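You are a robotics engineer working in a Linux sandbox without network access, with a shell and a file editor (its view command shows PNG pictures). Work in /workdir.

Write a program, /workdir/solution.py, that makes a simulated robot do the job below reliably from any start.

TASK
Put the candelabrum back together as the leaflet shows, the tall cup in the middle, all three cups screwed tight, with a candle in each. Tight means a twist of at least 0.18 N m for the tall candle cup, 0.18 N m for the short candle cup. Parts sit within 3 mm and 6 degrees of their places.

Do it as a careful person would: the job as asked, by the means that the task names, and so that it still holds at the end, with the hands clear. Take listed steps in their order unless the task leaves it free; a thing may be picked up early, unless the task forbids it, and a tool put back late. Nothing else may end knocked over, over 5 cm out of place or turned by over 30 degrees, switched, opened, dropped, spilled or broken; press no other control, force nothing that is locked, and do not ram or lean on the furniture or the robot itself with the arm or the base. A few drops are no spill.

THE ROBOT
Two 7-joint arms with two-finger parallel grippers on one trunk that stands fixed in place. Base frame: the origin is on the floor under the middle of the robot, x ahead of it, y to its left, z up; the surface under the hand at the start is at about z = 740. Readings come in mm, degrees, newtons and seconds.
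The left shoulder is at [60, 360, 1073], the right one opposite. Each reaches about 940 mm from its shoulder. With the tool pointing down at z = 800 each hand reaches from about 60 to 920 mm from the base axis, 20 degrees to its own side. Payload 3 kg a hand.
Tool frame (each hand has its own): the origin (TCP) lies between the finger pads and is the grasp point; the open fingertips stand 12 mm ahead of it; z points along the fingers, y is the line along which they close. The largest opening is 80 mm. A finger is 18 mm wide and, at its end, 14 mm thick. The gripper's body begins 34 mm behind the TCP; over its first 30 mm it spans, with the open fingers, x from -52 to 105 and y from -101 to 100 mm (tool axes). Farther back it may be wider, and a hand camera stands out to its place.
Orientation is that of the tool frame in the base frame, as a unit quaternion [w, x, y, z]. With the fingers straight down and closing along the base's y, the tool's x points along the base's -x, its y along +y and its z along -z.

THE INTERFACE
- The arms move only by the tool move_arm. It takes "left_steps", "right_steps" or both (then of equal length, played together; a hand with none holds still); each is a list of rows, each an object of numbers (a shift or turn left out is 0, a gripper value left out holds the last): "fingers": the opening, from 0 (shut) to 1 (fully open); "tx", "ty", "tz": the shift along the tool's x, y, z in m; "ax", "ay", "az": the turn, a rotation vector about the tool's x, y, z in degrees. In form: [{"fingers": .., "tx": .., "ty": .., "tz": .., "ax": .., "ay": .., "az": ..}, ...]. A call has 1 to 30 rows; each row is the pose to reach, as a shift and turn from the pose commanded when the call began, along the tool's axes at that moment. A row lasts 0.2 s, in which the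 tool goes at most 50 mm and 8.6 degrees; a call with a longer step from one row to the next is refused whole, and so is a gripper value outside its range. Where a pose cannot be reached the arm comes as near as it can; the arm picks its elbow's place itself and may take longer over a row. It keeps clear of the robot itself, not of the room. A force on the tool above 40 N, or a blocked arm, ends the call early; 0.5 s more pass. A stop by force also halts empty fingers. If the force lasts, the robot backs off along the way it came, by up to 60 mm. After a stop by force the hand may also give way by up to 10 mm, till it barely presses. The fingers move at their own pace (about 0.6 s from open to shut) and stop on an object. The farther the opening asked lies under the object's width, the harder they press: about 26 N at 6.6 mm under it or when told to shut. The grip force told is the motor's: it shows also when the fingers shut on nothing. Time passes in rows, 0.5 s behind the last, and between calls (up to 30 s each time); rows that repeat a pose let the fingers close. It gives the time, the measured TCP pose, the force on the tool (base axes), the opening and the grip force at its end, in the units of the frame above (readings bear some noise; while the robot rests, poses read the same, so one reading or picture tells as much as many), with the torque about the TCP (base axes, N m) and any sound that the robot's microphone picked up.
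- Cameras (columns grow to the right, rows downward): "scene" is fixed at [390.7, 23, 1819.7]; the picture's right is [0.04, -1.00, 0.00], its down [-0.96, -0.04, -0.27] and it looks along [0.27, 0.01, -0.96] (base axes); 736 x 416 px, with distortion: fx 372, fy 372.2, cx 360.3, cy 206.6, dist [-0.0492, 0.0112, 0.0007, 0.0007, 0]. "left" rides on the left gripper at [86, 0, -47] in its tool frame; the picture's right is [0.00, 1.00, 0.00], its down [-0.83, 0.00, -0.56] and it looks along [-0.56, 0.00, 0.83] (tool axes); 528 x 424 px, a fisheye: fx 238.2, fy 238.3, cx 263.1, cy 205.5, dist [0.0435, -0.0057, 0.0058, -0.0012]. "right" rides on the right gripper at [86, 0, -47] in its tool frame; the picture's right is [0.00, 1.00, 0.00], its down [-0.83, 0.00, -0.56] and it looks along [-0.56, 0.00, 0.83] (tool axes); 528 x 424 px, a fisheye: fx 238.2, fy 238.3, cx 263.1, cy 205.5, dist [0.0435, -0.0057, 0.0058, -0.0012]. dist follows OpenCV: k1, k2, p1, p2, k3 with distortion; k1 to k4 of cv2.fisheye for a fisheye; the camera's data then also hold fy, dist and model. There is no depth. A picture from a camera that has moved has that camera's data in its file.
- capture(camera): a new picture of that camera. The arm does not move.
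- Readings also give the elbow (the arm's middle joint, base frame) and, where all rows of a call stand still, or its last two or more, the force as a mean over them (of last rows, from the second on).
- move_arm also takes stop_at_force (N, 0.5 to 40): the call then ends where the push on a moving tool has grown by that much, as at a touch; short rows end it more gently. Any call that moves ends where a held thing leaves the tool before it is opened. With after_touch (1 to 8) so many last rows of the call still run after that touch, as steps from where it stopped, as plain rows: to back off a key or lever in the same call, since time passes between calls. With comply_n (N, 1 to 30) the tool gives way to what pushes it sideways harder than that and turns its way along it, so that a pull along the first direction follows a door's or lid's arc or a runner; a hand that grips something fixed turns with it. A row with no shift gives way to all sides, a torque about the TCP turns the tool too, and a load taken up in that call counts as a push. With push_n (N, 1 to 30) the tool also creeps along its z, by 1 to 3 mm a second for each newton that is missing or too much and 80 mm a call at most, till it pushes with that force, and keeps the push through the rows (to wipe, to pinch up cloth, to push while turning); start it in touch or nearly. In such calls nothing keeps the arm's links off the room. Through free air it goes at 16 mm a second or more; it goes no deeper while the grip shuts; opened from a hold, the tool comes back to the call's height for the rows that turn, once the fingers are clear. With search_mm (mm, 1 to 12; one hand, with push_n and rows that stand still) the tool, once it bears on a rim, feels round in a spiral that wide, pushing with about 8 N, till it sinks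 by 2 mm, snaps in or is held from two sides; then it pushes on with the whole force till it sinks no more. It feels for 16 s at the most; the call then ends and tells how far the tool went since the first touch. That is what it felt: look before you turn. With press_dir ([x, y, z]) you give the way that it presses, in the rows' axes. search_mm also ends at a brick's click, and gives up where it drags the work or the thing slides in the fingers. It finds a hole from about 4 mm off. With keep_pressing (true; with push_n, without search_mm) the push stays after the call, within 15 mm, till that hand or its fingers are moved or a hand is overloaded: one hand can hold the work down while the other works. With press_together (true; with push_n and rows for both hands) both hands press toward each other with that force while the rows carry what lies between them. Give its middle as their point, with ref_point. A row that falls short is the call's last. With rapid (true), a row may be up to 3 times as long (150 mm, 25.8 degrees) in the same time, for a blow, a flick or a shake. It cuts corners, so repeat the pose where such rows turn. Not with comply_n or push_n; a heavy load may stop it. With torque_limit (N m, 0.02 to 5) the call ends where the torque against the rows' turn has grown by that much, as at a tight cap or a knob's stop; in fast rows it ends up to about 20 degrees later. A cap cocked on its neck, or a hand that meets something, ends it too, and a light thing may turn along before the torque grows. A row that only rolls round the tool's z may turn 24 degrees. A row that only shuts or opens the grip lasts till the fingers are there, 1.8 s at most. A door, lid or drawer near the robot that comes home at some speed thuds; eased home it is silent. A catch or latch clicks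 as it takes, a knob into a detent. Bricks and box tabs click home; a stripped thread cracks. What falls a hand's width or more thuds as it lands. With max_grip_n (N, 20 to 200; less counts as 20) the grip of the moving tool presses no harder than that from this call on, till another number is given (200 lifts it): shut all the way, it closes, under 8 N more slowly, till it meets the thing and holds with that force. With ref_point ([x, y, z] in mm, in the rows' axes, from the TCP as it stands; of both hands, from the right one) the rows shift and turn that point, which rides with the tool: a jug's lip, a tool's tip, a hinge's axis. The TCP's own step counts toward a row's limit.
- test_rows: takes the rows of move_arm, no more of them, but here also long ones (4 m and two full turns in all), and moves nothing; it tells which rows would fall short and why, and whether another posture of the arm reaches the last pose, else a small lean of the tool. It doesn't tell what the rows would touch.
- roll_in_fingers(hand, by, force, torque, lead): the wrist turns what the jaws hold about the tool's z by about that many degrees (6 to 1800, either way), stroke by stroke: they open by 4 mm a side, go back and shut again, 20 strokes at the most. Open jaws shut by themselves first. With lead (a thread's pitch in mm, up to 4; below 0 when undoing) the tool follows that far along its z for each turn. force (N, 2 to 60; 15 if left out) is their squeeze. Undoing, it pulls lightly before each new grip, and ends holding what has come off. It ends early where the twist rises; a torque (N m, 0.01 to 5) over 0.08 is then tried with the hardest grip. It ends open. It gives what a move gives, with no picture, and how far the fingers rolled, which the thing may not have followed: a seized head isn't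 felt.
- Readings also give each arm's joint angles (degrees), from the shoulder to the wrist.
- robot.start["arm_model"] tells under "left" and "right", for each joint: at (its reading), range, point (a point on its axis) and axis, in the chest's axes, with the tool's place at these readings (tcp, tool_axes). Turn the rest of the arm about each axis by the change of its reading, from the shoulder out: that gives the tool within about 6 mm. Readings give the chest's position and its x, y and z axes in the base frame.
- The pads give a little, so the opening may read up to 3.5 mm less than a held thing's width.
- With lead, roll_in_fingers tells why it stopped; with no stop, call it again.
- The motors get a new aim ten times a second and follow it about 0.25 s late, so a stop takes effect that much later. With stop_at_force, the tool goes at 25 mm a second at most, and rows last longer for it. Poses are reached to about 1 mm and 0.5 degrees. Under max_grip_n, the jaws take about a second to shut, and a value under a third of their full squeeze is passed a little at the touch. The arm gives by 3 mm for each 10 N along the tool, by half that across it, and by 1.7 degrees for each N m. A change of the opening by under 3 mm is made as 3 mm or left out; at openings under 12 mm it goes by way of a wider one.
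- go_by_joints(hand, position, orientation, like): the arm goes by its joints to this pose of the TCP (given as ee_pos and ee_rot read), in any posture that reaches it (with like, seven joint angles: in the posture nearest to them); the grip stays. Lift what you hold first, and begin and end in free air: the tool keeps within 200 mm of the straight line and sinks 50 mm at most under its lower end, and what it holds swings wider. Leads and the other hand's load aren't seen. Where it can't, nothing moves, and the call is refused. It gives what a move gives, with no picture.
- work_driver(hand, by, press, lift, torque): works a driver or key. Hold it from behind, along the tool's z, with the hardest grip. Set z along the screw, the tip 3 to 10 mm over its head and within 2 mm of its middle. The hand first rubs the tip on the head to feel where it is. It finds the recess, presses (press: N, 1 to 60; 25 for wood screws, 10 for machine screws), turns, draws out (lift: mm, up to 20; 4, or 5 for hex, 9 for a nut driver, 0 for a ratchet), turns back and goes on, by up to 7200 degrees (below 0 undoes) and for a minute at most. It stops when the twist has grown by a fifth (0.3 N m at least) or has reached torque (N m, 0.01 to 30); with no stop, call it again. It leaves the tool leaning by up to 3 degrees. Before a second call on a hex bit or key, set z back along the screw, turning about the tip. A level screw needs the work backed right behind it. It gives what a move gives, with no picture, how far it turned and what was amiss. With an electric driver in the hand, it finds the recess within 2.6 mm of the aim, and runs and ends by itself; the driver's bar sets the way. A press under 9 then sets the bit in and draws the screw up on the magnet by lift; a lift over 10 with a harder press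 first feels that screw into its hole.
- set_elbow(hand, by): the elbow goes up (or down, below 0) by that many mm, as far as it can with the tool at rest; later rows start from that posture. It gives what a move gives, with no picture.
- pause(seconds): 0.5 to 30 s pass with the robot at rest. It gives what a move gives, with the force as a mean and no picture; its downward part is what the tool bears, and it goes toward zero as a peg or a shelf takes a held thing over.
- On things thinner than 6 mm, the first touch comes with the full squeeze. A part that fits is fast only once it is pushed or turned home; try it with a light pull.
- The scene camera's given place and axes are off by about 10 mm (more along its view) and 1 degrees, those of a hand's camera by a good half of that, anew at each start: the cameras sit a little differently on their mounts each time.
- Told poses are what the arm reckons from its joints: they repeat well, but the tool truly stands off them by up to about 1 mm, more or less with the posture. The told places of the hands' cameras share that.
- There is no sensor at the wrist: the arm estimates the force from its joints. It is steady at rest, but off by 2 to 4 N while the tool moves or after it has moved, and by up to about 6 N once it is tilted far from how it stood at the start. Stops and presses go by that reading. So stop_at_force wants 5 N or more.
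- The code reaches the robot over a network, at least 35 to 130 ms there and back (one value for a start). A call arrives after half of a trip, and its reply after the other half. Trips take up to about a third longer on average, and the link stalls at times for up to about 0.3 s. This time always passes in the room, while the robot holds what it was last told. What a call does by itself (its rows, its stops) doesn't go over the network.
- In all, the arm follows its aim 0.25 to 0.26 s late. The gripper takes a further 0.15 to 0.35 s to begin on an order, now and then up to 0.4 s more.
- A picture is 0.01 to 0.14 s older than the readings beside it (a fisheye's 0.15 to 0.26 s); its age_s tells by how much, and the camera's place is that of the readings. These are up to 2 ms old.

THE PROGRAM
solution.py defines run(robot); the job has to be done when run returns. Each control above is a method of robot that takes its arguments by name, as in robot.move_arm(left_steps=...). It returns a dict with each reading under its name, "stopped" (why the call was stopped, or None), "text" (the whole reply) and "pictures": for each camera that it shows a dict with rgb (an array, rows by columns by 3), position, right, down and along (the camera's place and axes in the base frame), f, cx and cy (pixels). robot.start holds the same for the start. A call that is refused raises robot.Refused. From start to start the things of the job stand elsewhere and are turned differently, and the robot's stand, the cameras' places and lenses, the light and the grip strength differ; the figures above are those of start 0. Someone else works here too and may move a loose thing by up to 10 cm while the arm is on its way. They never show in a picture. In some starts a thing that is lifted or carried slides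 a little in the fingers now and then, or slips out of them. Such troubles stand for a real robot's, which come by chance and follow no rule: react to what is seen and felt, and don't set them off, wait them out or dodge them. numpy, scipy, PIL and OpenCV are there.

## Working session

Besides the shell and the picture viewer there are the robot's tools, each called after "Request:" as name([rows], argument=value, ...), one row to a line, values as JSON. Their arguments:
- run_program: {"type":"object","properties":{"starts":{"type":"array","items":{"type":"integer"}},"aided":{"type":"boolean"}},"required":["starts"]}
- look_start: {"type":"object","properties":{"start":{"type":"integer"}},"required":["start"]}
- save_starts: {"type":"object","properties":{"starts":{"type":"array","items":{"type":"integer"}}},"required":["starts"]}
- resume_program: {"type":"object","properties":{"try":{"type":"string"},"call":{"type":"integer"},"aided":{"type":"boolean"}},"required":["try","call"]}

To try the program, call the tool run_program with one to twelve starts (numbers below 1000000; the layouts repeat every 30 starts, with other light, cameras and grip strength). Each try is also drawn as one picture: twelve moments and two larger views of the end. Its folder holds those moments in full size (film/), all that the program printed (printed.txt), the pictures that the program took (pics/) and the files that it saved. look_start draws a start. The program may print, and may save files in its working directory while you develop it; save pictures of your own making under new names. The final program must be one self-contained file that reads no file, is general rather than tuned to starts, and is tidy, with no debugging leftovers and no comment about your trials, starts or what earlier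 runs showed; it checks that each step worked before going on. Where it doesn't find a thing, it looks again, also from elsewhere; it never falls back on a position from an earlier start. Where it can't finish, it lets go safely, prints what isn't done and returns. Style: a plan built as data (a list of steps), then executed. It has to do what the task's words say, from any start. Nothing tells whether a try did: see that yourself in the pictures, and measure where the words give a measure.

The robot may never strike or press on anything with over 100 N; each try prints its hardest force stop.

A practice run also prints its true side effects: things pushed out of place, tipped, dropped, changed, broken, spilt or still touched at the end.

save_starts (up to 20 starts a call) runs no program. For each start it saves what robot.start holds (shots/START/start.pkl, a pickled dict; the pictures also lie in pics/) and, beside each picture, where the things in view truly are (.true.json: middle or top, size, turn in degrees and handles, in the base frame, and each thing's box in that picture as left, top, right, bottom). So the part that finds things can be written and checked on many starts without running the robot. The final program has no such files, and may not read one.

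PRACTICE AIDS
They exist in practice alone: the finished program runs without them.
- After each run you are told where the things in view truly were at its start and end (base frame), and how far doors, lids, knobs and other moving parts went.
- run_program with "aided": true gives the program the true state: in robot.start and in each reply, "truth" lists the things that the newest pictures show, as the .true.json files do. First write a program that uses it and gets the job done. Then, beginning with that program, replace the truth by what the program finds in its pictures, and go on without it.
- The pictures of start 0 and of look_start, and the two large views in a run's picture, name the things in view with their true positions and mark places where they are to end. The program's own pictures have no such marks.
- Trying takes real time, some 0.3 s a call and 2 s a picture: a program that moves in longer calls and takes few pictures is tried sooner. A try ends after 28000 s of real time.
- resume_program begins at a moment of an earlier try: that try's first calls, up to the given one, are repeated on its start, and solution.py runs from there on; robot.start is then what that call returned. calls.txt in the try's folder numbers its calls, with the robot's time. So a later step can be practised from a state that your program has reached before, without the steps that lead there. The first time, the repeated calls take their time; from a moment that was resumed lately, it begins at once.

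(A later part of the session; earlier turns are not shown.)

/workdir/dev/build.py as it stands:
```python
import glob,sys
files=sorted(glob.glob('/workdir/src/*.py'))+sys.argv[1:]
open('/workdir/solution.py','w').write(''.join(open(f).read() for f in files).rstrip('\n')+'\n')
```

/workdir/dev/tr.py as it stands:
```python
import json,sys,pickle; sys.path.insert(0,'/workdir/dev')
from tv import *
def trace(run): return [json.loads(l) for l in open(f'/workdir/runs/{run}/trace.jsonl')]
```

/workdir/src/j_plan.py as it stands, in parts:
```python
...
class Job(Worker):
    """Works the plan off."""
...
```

View /workdir/out/a.png

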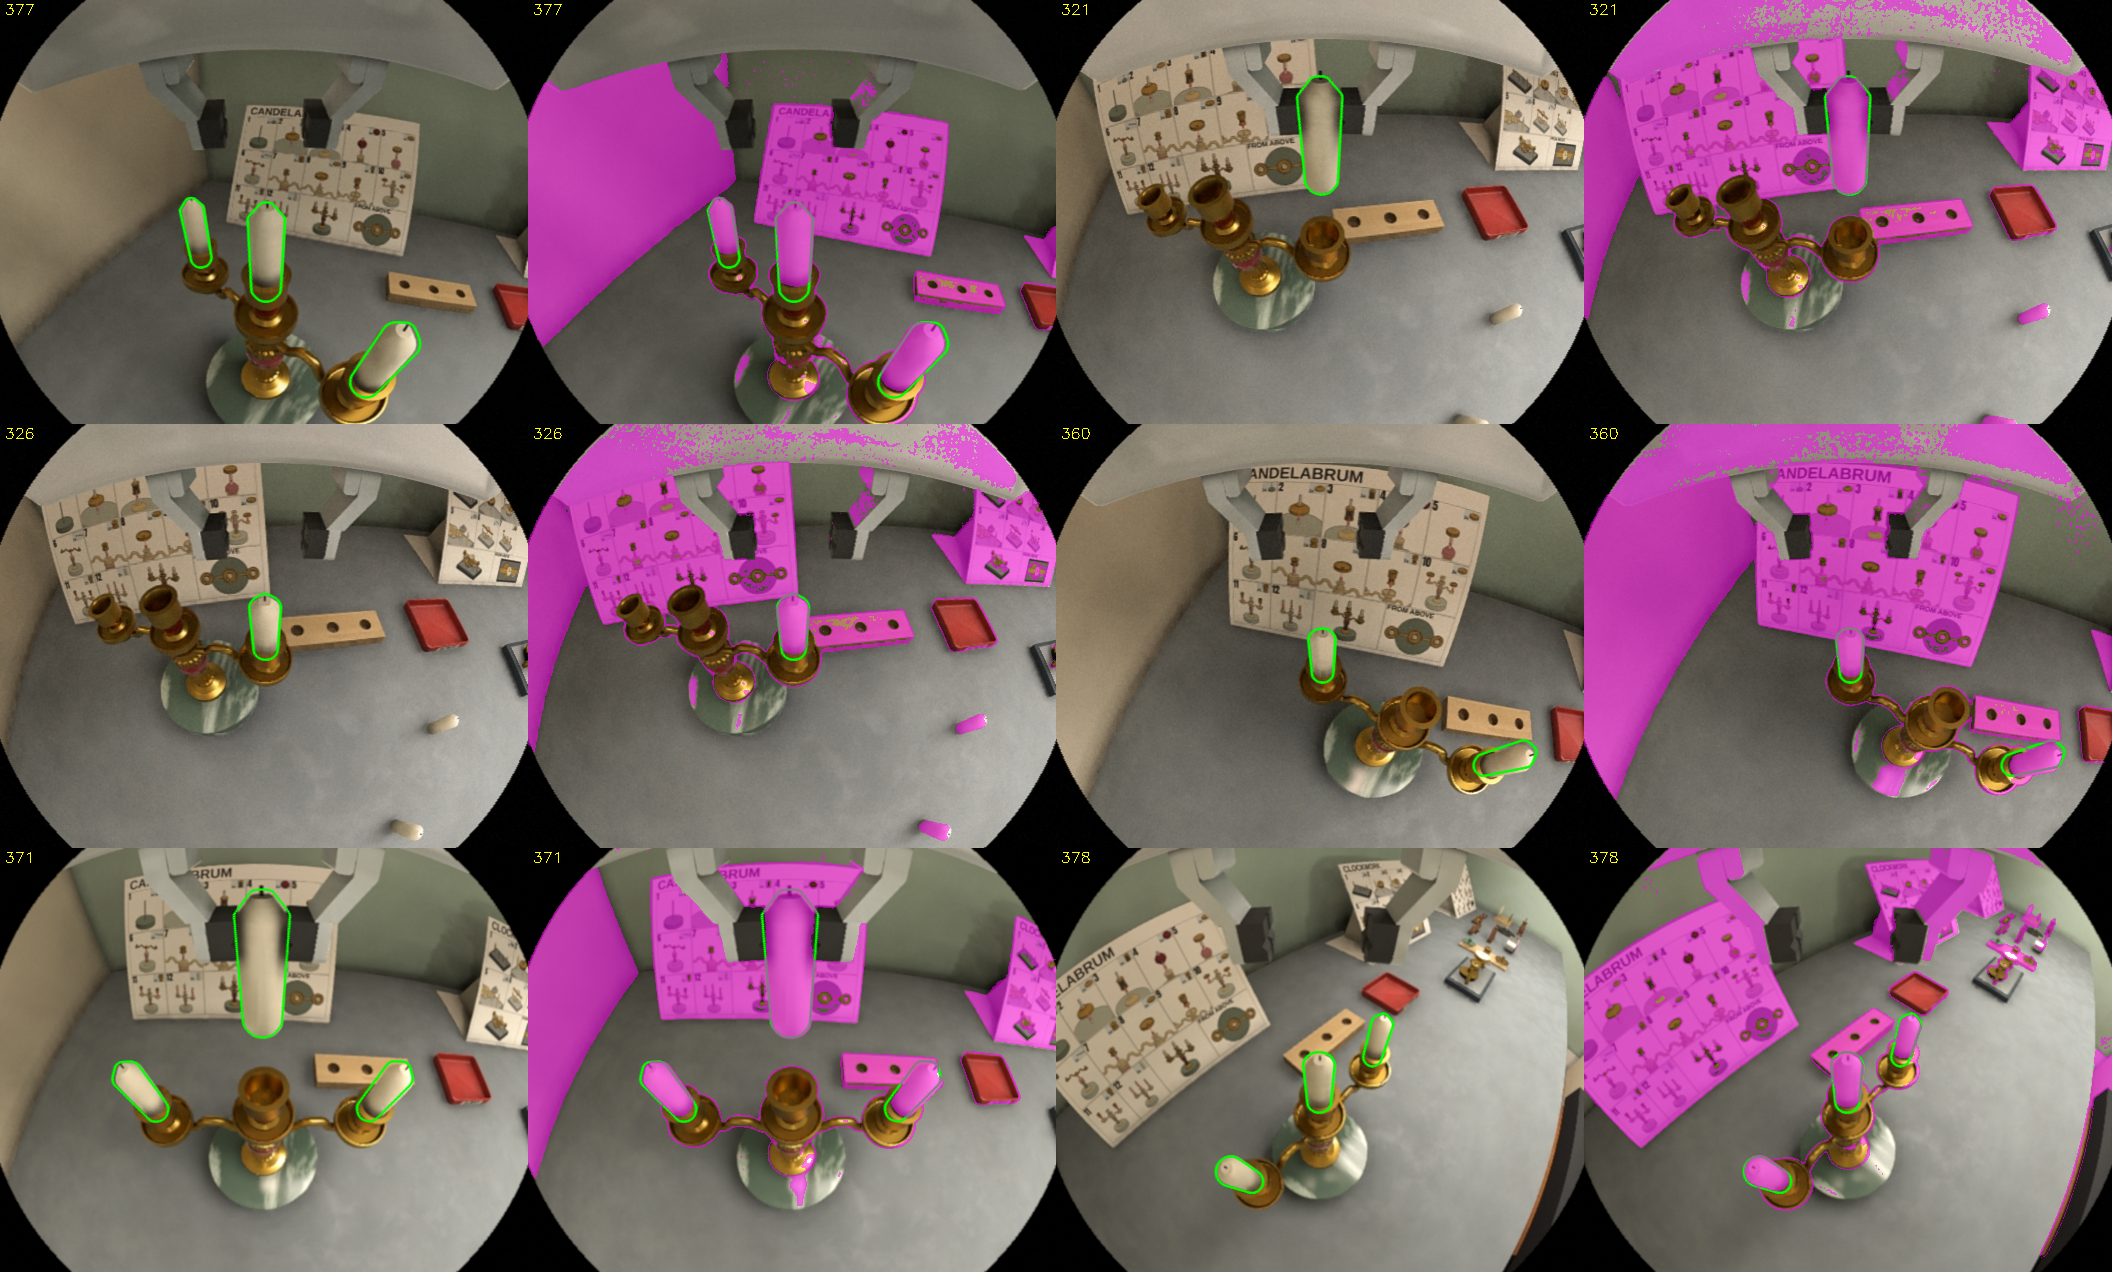

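```bash
cd /workdir && export OMP_NUM_THREADS=1 && cut -c1-200 runs/017_start13/log.txt | grep -v 'lower' | head -70; python - <<'E'
import sys; sys.path.insert(0,'/workdir/dev')
from rv import *
T=trace('017_start13')
for r in T:
    if r['stopped'] or any('sound' in x or 'hear' in x for x in r['text']): print(r['n'],r['t'],r['call'],r['kw'],r['stopped'],r['text'],r['left_ee_pos'],r['left_gripper_width'])
print(set(k for run in('017_start0','017_start10','017_start13','017_start25') for r in trace(run) for k in r))
E
```

```text
[28 t=54]    put lost cross arm@[-500.0, 0.0, 740.0] -> cross arm@[775.9, 299.2, 740.0] [0. 0. 1.]
[28 t=54]    put lost marble base@[-500.0, 0.0, 740.0] -> marble base@[583.9, 213.8, 740.0] [0. 0. 1.]
[28 t=54]    put lost fluted stem@[-500.0, 0.0, 740.0] -> fluted stem@[586.4, 460.0, 740.0] [0. 0. 1.]
[28 t=54]    put lost candle@[-500.0, 0.0, 740.0] -> candle@[844.1, -235.0, 740.0] [0. 0. 1.]
[28 t=54]    put lost ruby glass ball@[-500.0, 0.0, 740.0] -> ruby glass ball@[560.6, 367.9, 740.0] [0. 0. 1.]
[28 t=54]    put lost beaded collar@[-500.0, 0.0, 740.0] -> beaded collar@[493.9, 375.7, 740.0] [0. 0. 1.]
[28 t=54]    put lost spool neck@[-500.0, 0.0, 740.0] -> spool neck@[446.0, 240.3, 740.0] [0. 0. 1.]
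[28 t=54]    put lost candle@[-500.0, 0.0, 740.0] -> candle@[669.4, -156.5, 740.0] [0. 0. 1.]
[28 t=54]    put lost candle@[-500.0, 0.0, 740.0] -> candle@[892.9, -28.8, 740.0] [0. 0. 1.]
[28 t=54]    put lost bell foot@[-500.0, 0.0, 740.0] -> bell foot@[383.1, 138.3, 740.0] [0. 0. 1.]
[28 t=54]    put lost drip pan@[-500.0, 0.0, 740.0] -> drip pan@[621.5, -64.6, 740.0] [0. 0. 1.]
[28 t=54]    put lost tall candle cup@[-522.4, 0.0, 751.9] -> tall candle cup@[576.1, 22.4, 751.9] [0.99 0.1  0.1 ]
[28 t=54]    put lost drip pan@[-500.0, 0.0, 740.0] -> drip pan@[413.8, -10.7, 740.0] [0. 0. 1.]
[28 t=54]    put lost short candle cup@[-500.0, 0.0, 740.0] -> short candle cup@[745.6, 77.3, 740.0] [0. 0. 1.]
[28 t=54]    put lost short candle cup@[-500.0, 0.0, 740.0] -> short candle cup@[646.1, -233.0, 740.0] [0. 0. 1.]
[28 t=54]    put lost drip pan@[-500.0, 0.0, 740.0] -> drip pan@[519.4, -74.6, 740.0] [0. 0. 1.]
[28 t=54]    put loose drip pan@[413.8, -10.7, 740.0] -> drip pan@[412.8, -9.4, 740.0] [0. 0. 1.]
[28 t=54] surveyed [ 2.23  1.13 -3.82 -0.13 -0.19 -0.13] [ 0.91  8.36 -3.19  0.09 -0.07 -0.65]
[28 t=54] pick left bell foot@[382.9, 137.9, 740.0] [382.9, 137.9, 753.5, 0.0, 0.0]
[32 t=80]   !! pick Upset the bell foot isn't where it was
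[35 t=85]    put lost bell foot@[382.9, 137.9, 740.0] -> bell foot@[444.1, 60.2, 740.0] [0. 0. 1.]
[35 t=85]    put lost drip pan@[412.8, -9.4, 740.0] -> drip pan@[415.4, -13.7, 740.0] [0. 0. 1.]
[35 t=85] pick left bell foot@[444.1, 60.2, 740.0] [444.1, 60.2, 753.5, -75.0, 0.0]
[42 t=96] mount left put the bell foot (middle) [583.8, 214.2, 933.0, -75.6, -0.2]
[44 t=101]    hold changed bell foot@[-0.5, 0.0, 14.0] bell foot@[-0.5, 0.2, 14.0] [ 0.  0. -0.]
[44 t=101]    aim view 0 -> [584.0, 213.8, 919.0]
[49 t=109]    is_seated bell foot@[584.0, 213.8, 775.0] view -> True
[49 t=109] pick left fluted stem@[586.1, 460.5, 740.0] [586.1, 460.5, 776.0, 60.0, 0.0]
[56 t=123] mount left put the fluted stem (middle) [584.1, 213.9, 954.6, 59.4, 0.2]
[58 t=128]    hold changed fluted stem@[0.2, 0.0, 35.6] fluted stem@[0.2, -0.0, 35.6] [-0. -0. -0.]
[58 t=128]    aim view 0 -> [583.4, 214.0, 919.0]
[63 t=137]    is_seated fluted stem@[583.4, 214.0, 795.0] view -> True
[63 t=137] pick left ruby glass ball@[560.3, 367.9, 740.0] [560.3, 367.9, 757.0, 45.0, 0.0]
[70 t=149] mount left put the ruby glass ball (middle) [583.3, 213.8, 936.6, 44.4, 0.0]
[71 t=150]   !! mount Dropped the ruby glass ball slipped out of the fingers
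[74 t=155]    put lost ruby glass ball@[560.0, 368.1, 740.0] -> ruby glass ball@[559.8, 372.8, 746.3] [ 0.14 -0.57  0.81]
[74 t=155] pick left beaded collar@[493.8, 375.9, 740.0] [493.8, 375.9, 753.5, 15.0, 0.0]
[83 t=171] put_down left
[85 t=175]    hold changed beaded collar@[0.1, 0.0, 13.8] beaded collar@[0.1, -0.1, 13.8] [ 0. -0.  0.]
[89 t=181] pick left spool neck@[445.5, 240.0, 740.0] [445.5, 240.0, 756.0, 15.0, 0.0]
[96 t=194] put_down left
[97 t=196]   !! put_down Dropped the spool neck slipped out of the fingers
[100 t=200]    put lost spool neck@[427.1, 232.5, 740.0] -> spool neck@[442.4, 248.8, 740.0] [0. 0. 1.]
[100 t=200] pick left spool neck@[442.4, 248.8, 740.0] [442.4, 248.8, 756.0, -15.0, 0.0]
[107 t=212] put_down left
[109 t=215]    hold changed spool neck@[0.7, 0.0, 15.9] spool neck@[0.7, -0.3, 15.9] [-0.  0.  0.]
[113 t=220] pick left cross arm@[776.4, 298.9, 740.0] [776.4, 298.9, 753.5, -45.1, 0.0]
[120 t=236] put_down left
[127 t=254] pick left spool neck@[400.6, 219.7, 740.0] [400.6, 219.7, 756.0, -45.0, 0.0]
[134 t=268] put_down left
[136 t=269]    hold changed spool neck@[0.5, 0.0, 16.0] spool neck@[0.5, -0.3, 16.0] [-0.  0. -0.]
[140 t=274] pick left spool neck@[400.0, 220.8, 740.0] [400.0, 220.8, 756.0, -45.0, 0.0]
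[147 t=285] put_down left
[149 t=286]    hold changed spool neck@[0.4, 0.0, 15.7] spool neck@[0.4, -0.2, 15.7] [-0. -0. -0.]
[153 t=292] pick left spool neck@[399.9, 220.5, 740.0] [399.9, 220.5, 756.0, -45.0, 0.0]
[160 t=303] put_down left
[162 t=304]    hold changed spool neck@[0.1, 0.0, 16.0] spool neck@[0.1, -0.4, 16.0] [ 0. -0. -0.]
[166 t=310] pick left spool neck@[399.6, 219.7, 740.0] [399.6, 219.7, 756.0, -45.0, 0.0]
[173 t=321] put_down left
[175 t=322]    hold changed spool neck@[-0.5, 0.0, 16.0] spool neck@[-0.5, -0.2, 16.0] [-0. -0.  0.]
[179 t=328] pick left spool neck@[400.5, 220.4, 740.0] [400.5, 220.4, 756.0, -45.0, 0.0]
[186 t=339] put_down left
[188 t=340]    hold changed spool neck@[-0.2, 0.0, 15.6] spool neck@[-0.2, -0.4, 15.6] [0. 0. 0.]
[192 t=346] pick left spool neck@[399.5, 220.5, 740.0] [399.5, 220.5, 756.0, -45.0, 0.0]
[199 t=358] put_down left
[201 t=359]    hold changed spool neck@[0.2, 0.0, 15.9] spool neck@[0.2, -0.2, 15.9] [-0. -0.  0.]
[205 t=365] pick left spool neck@[399.7, 220.8, 740.0] [399.7, 220.8, 756.0, -45.0, 0.0]
[212 t=377] put_down left
[214 t=378]    hold changed spool neck@[0.2, 0.0, 16.0] spool neck@[0.2, -0.2, 16.0] [-0. -0.  0.]
[218 t=384] pick left spool neck@[400.1, 220.2, 740.0] [400.1, 220.2, 756.0, -45.0, 0.0]
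47 107.5 move_arm {'left_steps': [1, {'fingers': 0.8825}]} None ['heard: thud'] [583.5, 214.1, 890.1] 70.0
71 150.2 move_arm {'left_steps': [16, {'tx': 0.07865830056005212, 'ty': -0.12545053500692915, 'tz': -0.2191, 'ax': 0.0, 'ay': 0.0, 'az': 0.6111595321566217}]} stopped in row 4 (left hand): the held thing left the tool; the commanded pose is now the measured one ['stopped in row 4 (left hand): the held thing left the tool; the commanded pose is now the measured one'] [560.0, 368.1, 877.1] 0.0
87 178.4 move_arm {'left_steps': [5, {'tx': 0.00029993067950666405, 'ty': -0.0001747378439844396, 'tz': 0.011902176399605235, 'ax': 0.17347208911845954, 'ay': -0.2420238980281889, 'az': -0.06775286297969545}], 'stop_at_force': 5} stopped in row 5 (left hand): the force on the tool changed by as much as was asked; the commanded pose now lies on the row's line, as far along as the tool got ["stopped in row 5 (left hand): the force on the tool changed by as much as was asked; the commanded pose now lies on the row's line, as far along as the tool got"] [420.2, 120.7, 753.9] 34.7
97 195.6 move_arm {'left_steps': [11, {'tx': 0.04864156994067997, 'ty': -0.007840269833197336, 'tz': -0.030194485355310833, 'ax': -0.014902850190695208, 'ay': 7.926522363695574e-06, 'az': 0.06052147555659434}]} stopped in row 5 (left hand): the held thing left the tool; the commanded pose is now the measured one ['stopped in row 5 (left hand): the held thing left the tool; the commanded pose is now the measured one'] [427.1, 232.5, 856.4] 0.0
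111 218.2 move_arm {'left_steps': [5, {'tx': -0.00016654571038008157, 'ty': -5.612096138362802e-05, 'tz': 0.011899999999999975, 'ax': 0.00010812763758866187, 'ay': -0.06821765422003898, 'az': 0.18163190843537494}], 'stop_at_force': 5} stopped in row 5 (left hand): the force on the tool changed by as much as was asked; the commanded pose now lies on the row's line, as far along as the tool got ["stopped in row 5 (left hand): the force on the tool changed by as much as was asked; the commanded pose now lies on the row's line, as far along as the tool got"] [401.3, 219.8, 755.9] 19.8
125 249.9 move_arm {'left_steps': [6, {'tx': 7.461548660493438e-05, 'ty': -0.000607255557171106, 'tz': 0.012297852840534322, 'ax': 0.19346457488661553, 'ay': -0.08776920566921466, 'az': -0.028656869006469746}], 'stop_at_force': 5} stopped in row 6 (left hand): the force on the tool changed by as much as was asked; the commanded pose now lies on the row's line, as far along as the tool got ["stopped in row 6 (left hand): the force on the tool changed by as much as was asked; the commanded pose now lies on the row's line, as far along as the tool got"] [379.8, -199.6, 753.1] 29.3
138 272.2 move_arm {'left_steps': [5, {'tx': 0.0008828331571827276, 'ty': 0.0002262302570934047, 'tz': 0.01119967862523401, 'ax': 0.1496294170017261, 'ay': 0.23022975717284944, 'az': 0.07786830629020976}], 'stop_at_force': 5} stopped in row 5 (left hand): the force on the tool changed by as much as was asked; the commanded pose now lies on the row's line, as far along as the tool got ["stopped in row 5 (left hand): the force on the tool changed by as much as was asked; the commanded pose now lies on the row's line, as far along as the tool got"] [400.6, 220.6, 756.2] 19.4
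151 289.8 move_arm {'left_steps': [5, {'tx': 0.0005163433952451952, 'ty': 0.000656079392875111, 'tz': 0.011396069582343566, 'ax': -0.12491787078285452, 'ay': -0.06210958228347041, 'az': -0.2834064178803347}], 'stop_at_force': 5} stopped in row 5 (left hand): the force on the tool changed by as much as was asked; the commanded pose now lies on the row's line, as far along as the tool got ["stopped in row 5 (left hand): the force on the tool changed by as much as was asked; the commanded pose now lies on the row's line, as far along as the tool got"] [400.3, 220.5, 755.4] 19.4
164 307.7 move_arm {'left_steps': [5, {'tx': 0.00014352372237392197, 'ty': -0.00035324560586906946, 'tz': 0.01110003879618454, 'ax': 0.062103195415094174, 'ay': -0.10622333369061641, 'az': -0.17798403369208243}], 'stop_at_force': 5} stopped in row 5 (left hand): the force on the tool changed by as much as was asked; the commanded pose now lies on the row's line, as far along as the tool got ["stopped in row 5 (left hand): the force on the tool changed by as much as was asked; the commanded pose now lies on the row's line, as far along as the tool got"] [399.9, 219.9, 755.8] 19.4
177 325.6 move_arm {'left_steps': [5, {'tx': 0.00017589504284453504, 'ty': 0.00038717273450688774, 'tz': 0.01140005018450262, 'ax': -0.04396179367148201, 'ay': -0.16770449039509372, 'az': -0.17798405806653317}], 'stop_at_force': 5} stopped in row 5 (left hand): the force on the tool changed by as much as was asked; the commanded pose now lies on the row's line, as far along as the tool got ["stopped in row 5 (left hand): the force on the tool changed by as much as was asked; the commanded pose now lies on the row's line, as far along as the tool got"] [400.3, 220.9, 755.9] 19.4
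190 343.5 move_arm {'left_steps': [5, {'tx': 0.0006646251815691024, 'ty': 3.0659690864220675e-05, 'tz': 0.011804417366777818, 'ax': 0.23003929743690743, 'ay': -0.29977361554771986, 'az': -0.1779193647627522}], 'stop_at_force': 5} stopped in row 5 (left hand): the force on the tool changed by as much as was asked; the commanded pose now lies on the row's line, as far along as the tool got ["stopped in row 5 (left hand): the force on the tool changed by as much as was asked; the commanded pose now lies on the row's line, as far along as the tool got"] [399.7, 220.9, 755.6] 19.4
203 362.4 move_arm {'left_steps': [5, {'tx': -0.00018656298616229216, 'ty': -0.000374856194779415, 'tz': 0.011601846757540894, 'ax': -0.16739307089119262, 'ay': 0.02512481013018105, 'az': 0.3334688370880459}], 'stop_at_force': 5} stopped in row 5 (left hand): the force on the tool changed by as much as was asked; the commanded pose now lies on the row's line, as far along as the tool got ["stopped in row 5 (left hand): the force on the tool changed by as much as was asked; the commanded pose now lies on the row's line, as far along as the tool got"] [400.0, 220.8, 755.9] 19.4
216 381.5 move_arm {'left_steps': [5, {'tx': 0.00047107879547560747, 'ty': 1.4879550830073656e-05, 'tz': 0.011396564171971253, 'ax': 0.06947146382745918, 'ay': 0.2557114874084429, 'az': -0.028353356586417047}], 'stop_at_force': 5} stopped in row 5 (left hand): the force on the tool changed by as much as was asked; the commanded pose now lies on the row's line, as far along as the tool got ["stopped in row 5 (left hand): the force on the tool changed by as much as was asked; the commanded pose now lies on the row's line, as far along as the tool got"] [400.4, 220.3, 756.0] 19.4
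231 402.9 move_arm {'left_steps': [5, {'tx': 0.0005521044482355205, 'ty': 5.292637540611788e-05, 'tz': 0.01139904349640087, 'ax': 0.043842084860952805, 'ay': 0.10584415587402442, 'az': -0.028225288230959763}], 'stop_at_force': 5} stopped in row 5 (left hand): the force on the tool changed by as much as was asked; the commanded pose now lies on the row's line, as far along as the tool got ["stopped in row 5 (left hand): the force on the tool changed by as much as was asked; the commanded pose now lies on the row's line, as far along as the tool got"] [400.3, 220.0, 756.0] 19.4
244 421.9 move_arm {'left_steps': [5, {'tx': 0.0007670376277938295, 'ty': -0.0003944139312228414, 'tz': 0.011801742398134701, 'ax': -0.043815991887339326, 'ay': -1.0758724453810715e-05, 'az': -0.02826576343244394}], 'stop_at_force': 5} stopped in row 5 (left hand): the force on the tool changed by as much as was asked; the commanded pose now lies on the row's line, as far along as the tool got ["stopped in row 5 (left hand): the force on the tool changed by as much as was asked; the commanded pose now lies on the row's line, as far along as the tool got"] [399.4, 220.7, 755.7] 19.4
{'stopped in row 7 (right hand)', 'real', 'right_elbow', 'left_mean force', 'stopped in row 5 (left hand)', 'right_ft_force', 'call', 'right_ft_torque', 'stopped in row 7 (left hand)', 'right_gripper_width', 'stopped in row 2 (left hand)', 'truth', 'right_ee_rot', 'taken', 'left_elbow', 'stopped in row 5 (right hand)', 'left_ft_torque', 'left_joint angles', "right joints allow a turn about the tool's z of", 'right_ee_pos', "left joints allow a turn about the tool's z of", 'kw', 'heard', 'stopped in row 4 (left hand)', 'right_mean force', 'left_ft_force', 'right_joint angles', 'left_gripper_width', 'stopped in row 6 (left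 hand)', 'left_gripper_force', 'stopped in row 3 (left hand)', 'stopped in row 3 (right hand)', 'left_ee_pos', 'right_gripper_force', 'the right tool went since the first touch', 'n', 't', 'the left tool went since the first touch', 'strokes', 'stopped', 'fingers rolled', 'left_ee_rot', 'stopped in row 8 (left hand)', 'stopped in row 4 (right hand)', 'text'}
```

```bash
cd /workdir && for s in 10 13; do cp runs/017_start$s/room.pkl out/room$s.pkl; done; cat > dev/only_survey.py <<'E'
PLAN=[]
Job.stand_back=lambda s:None
E
python dev/build.py dev/spy.py dev/run_spy.py dev/only_survey.py
```

```text
(no output)
```

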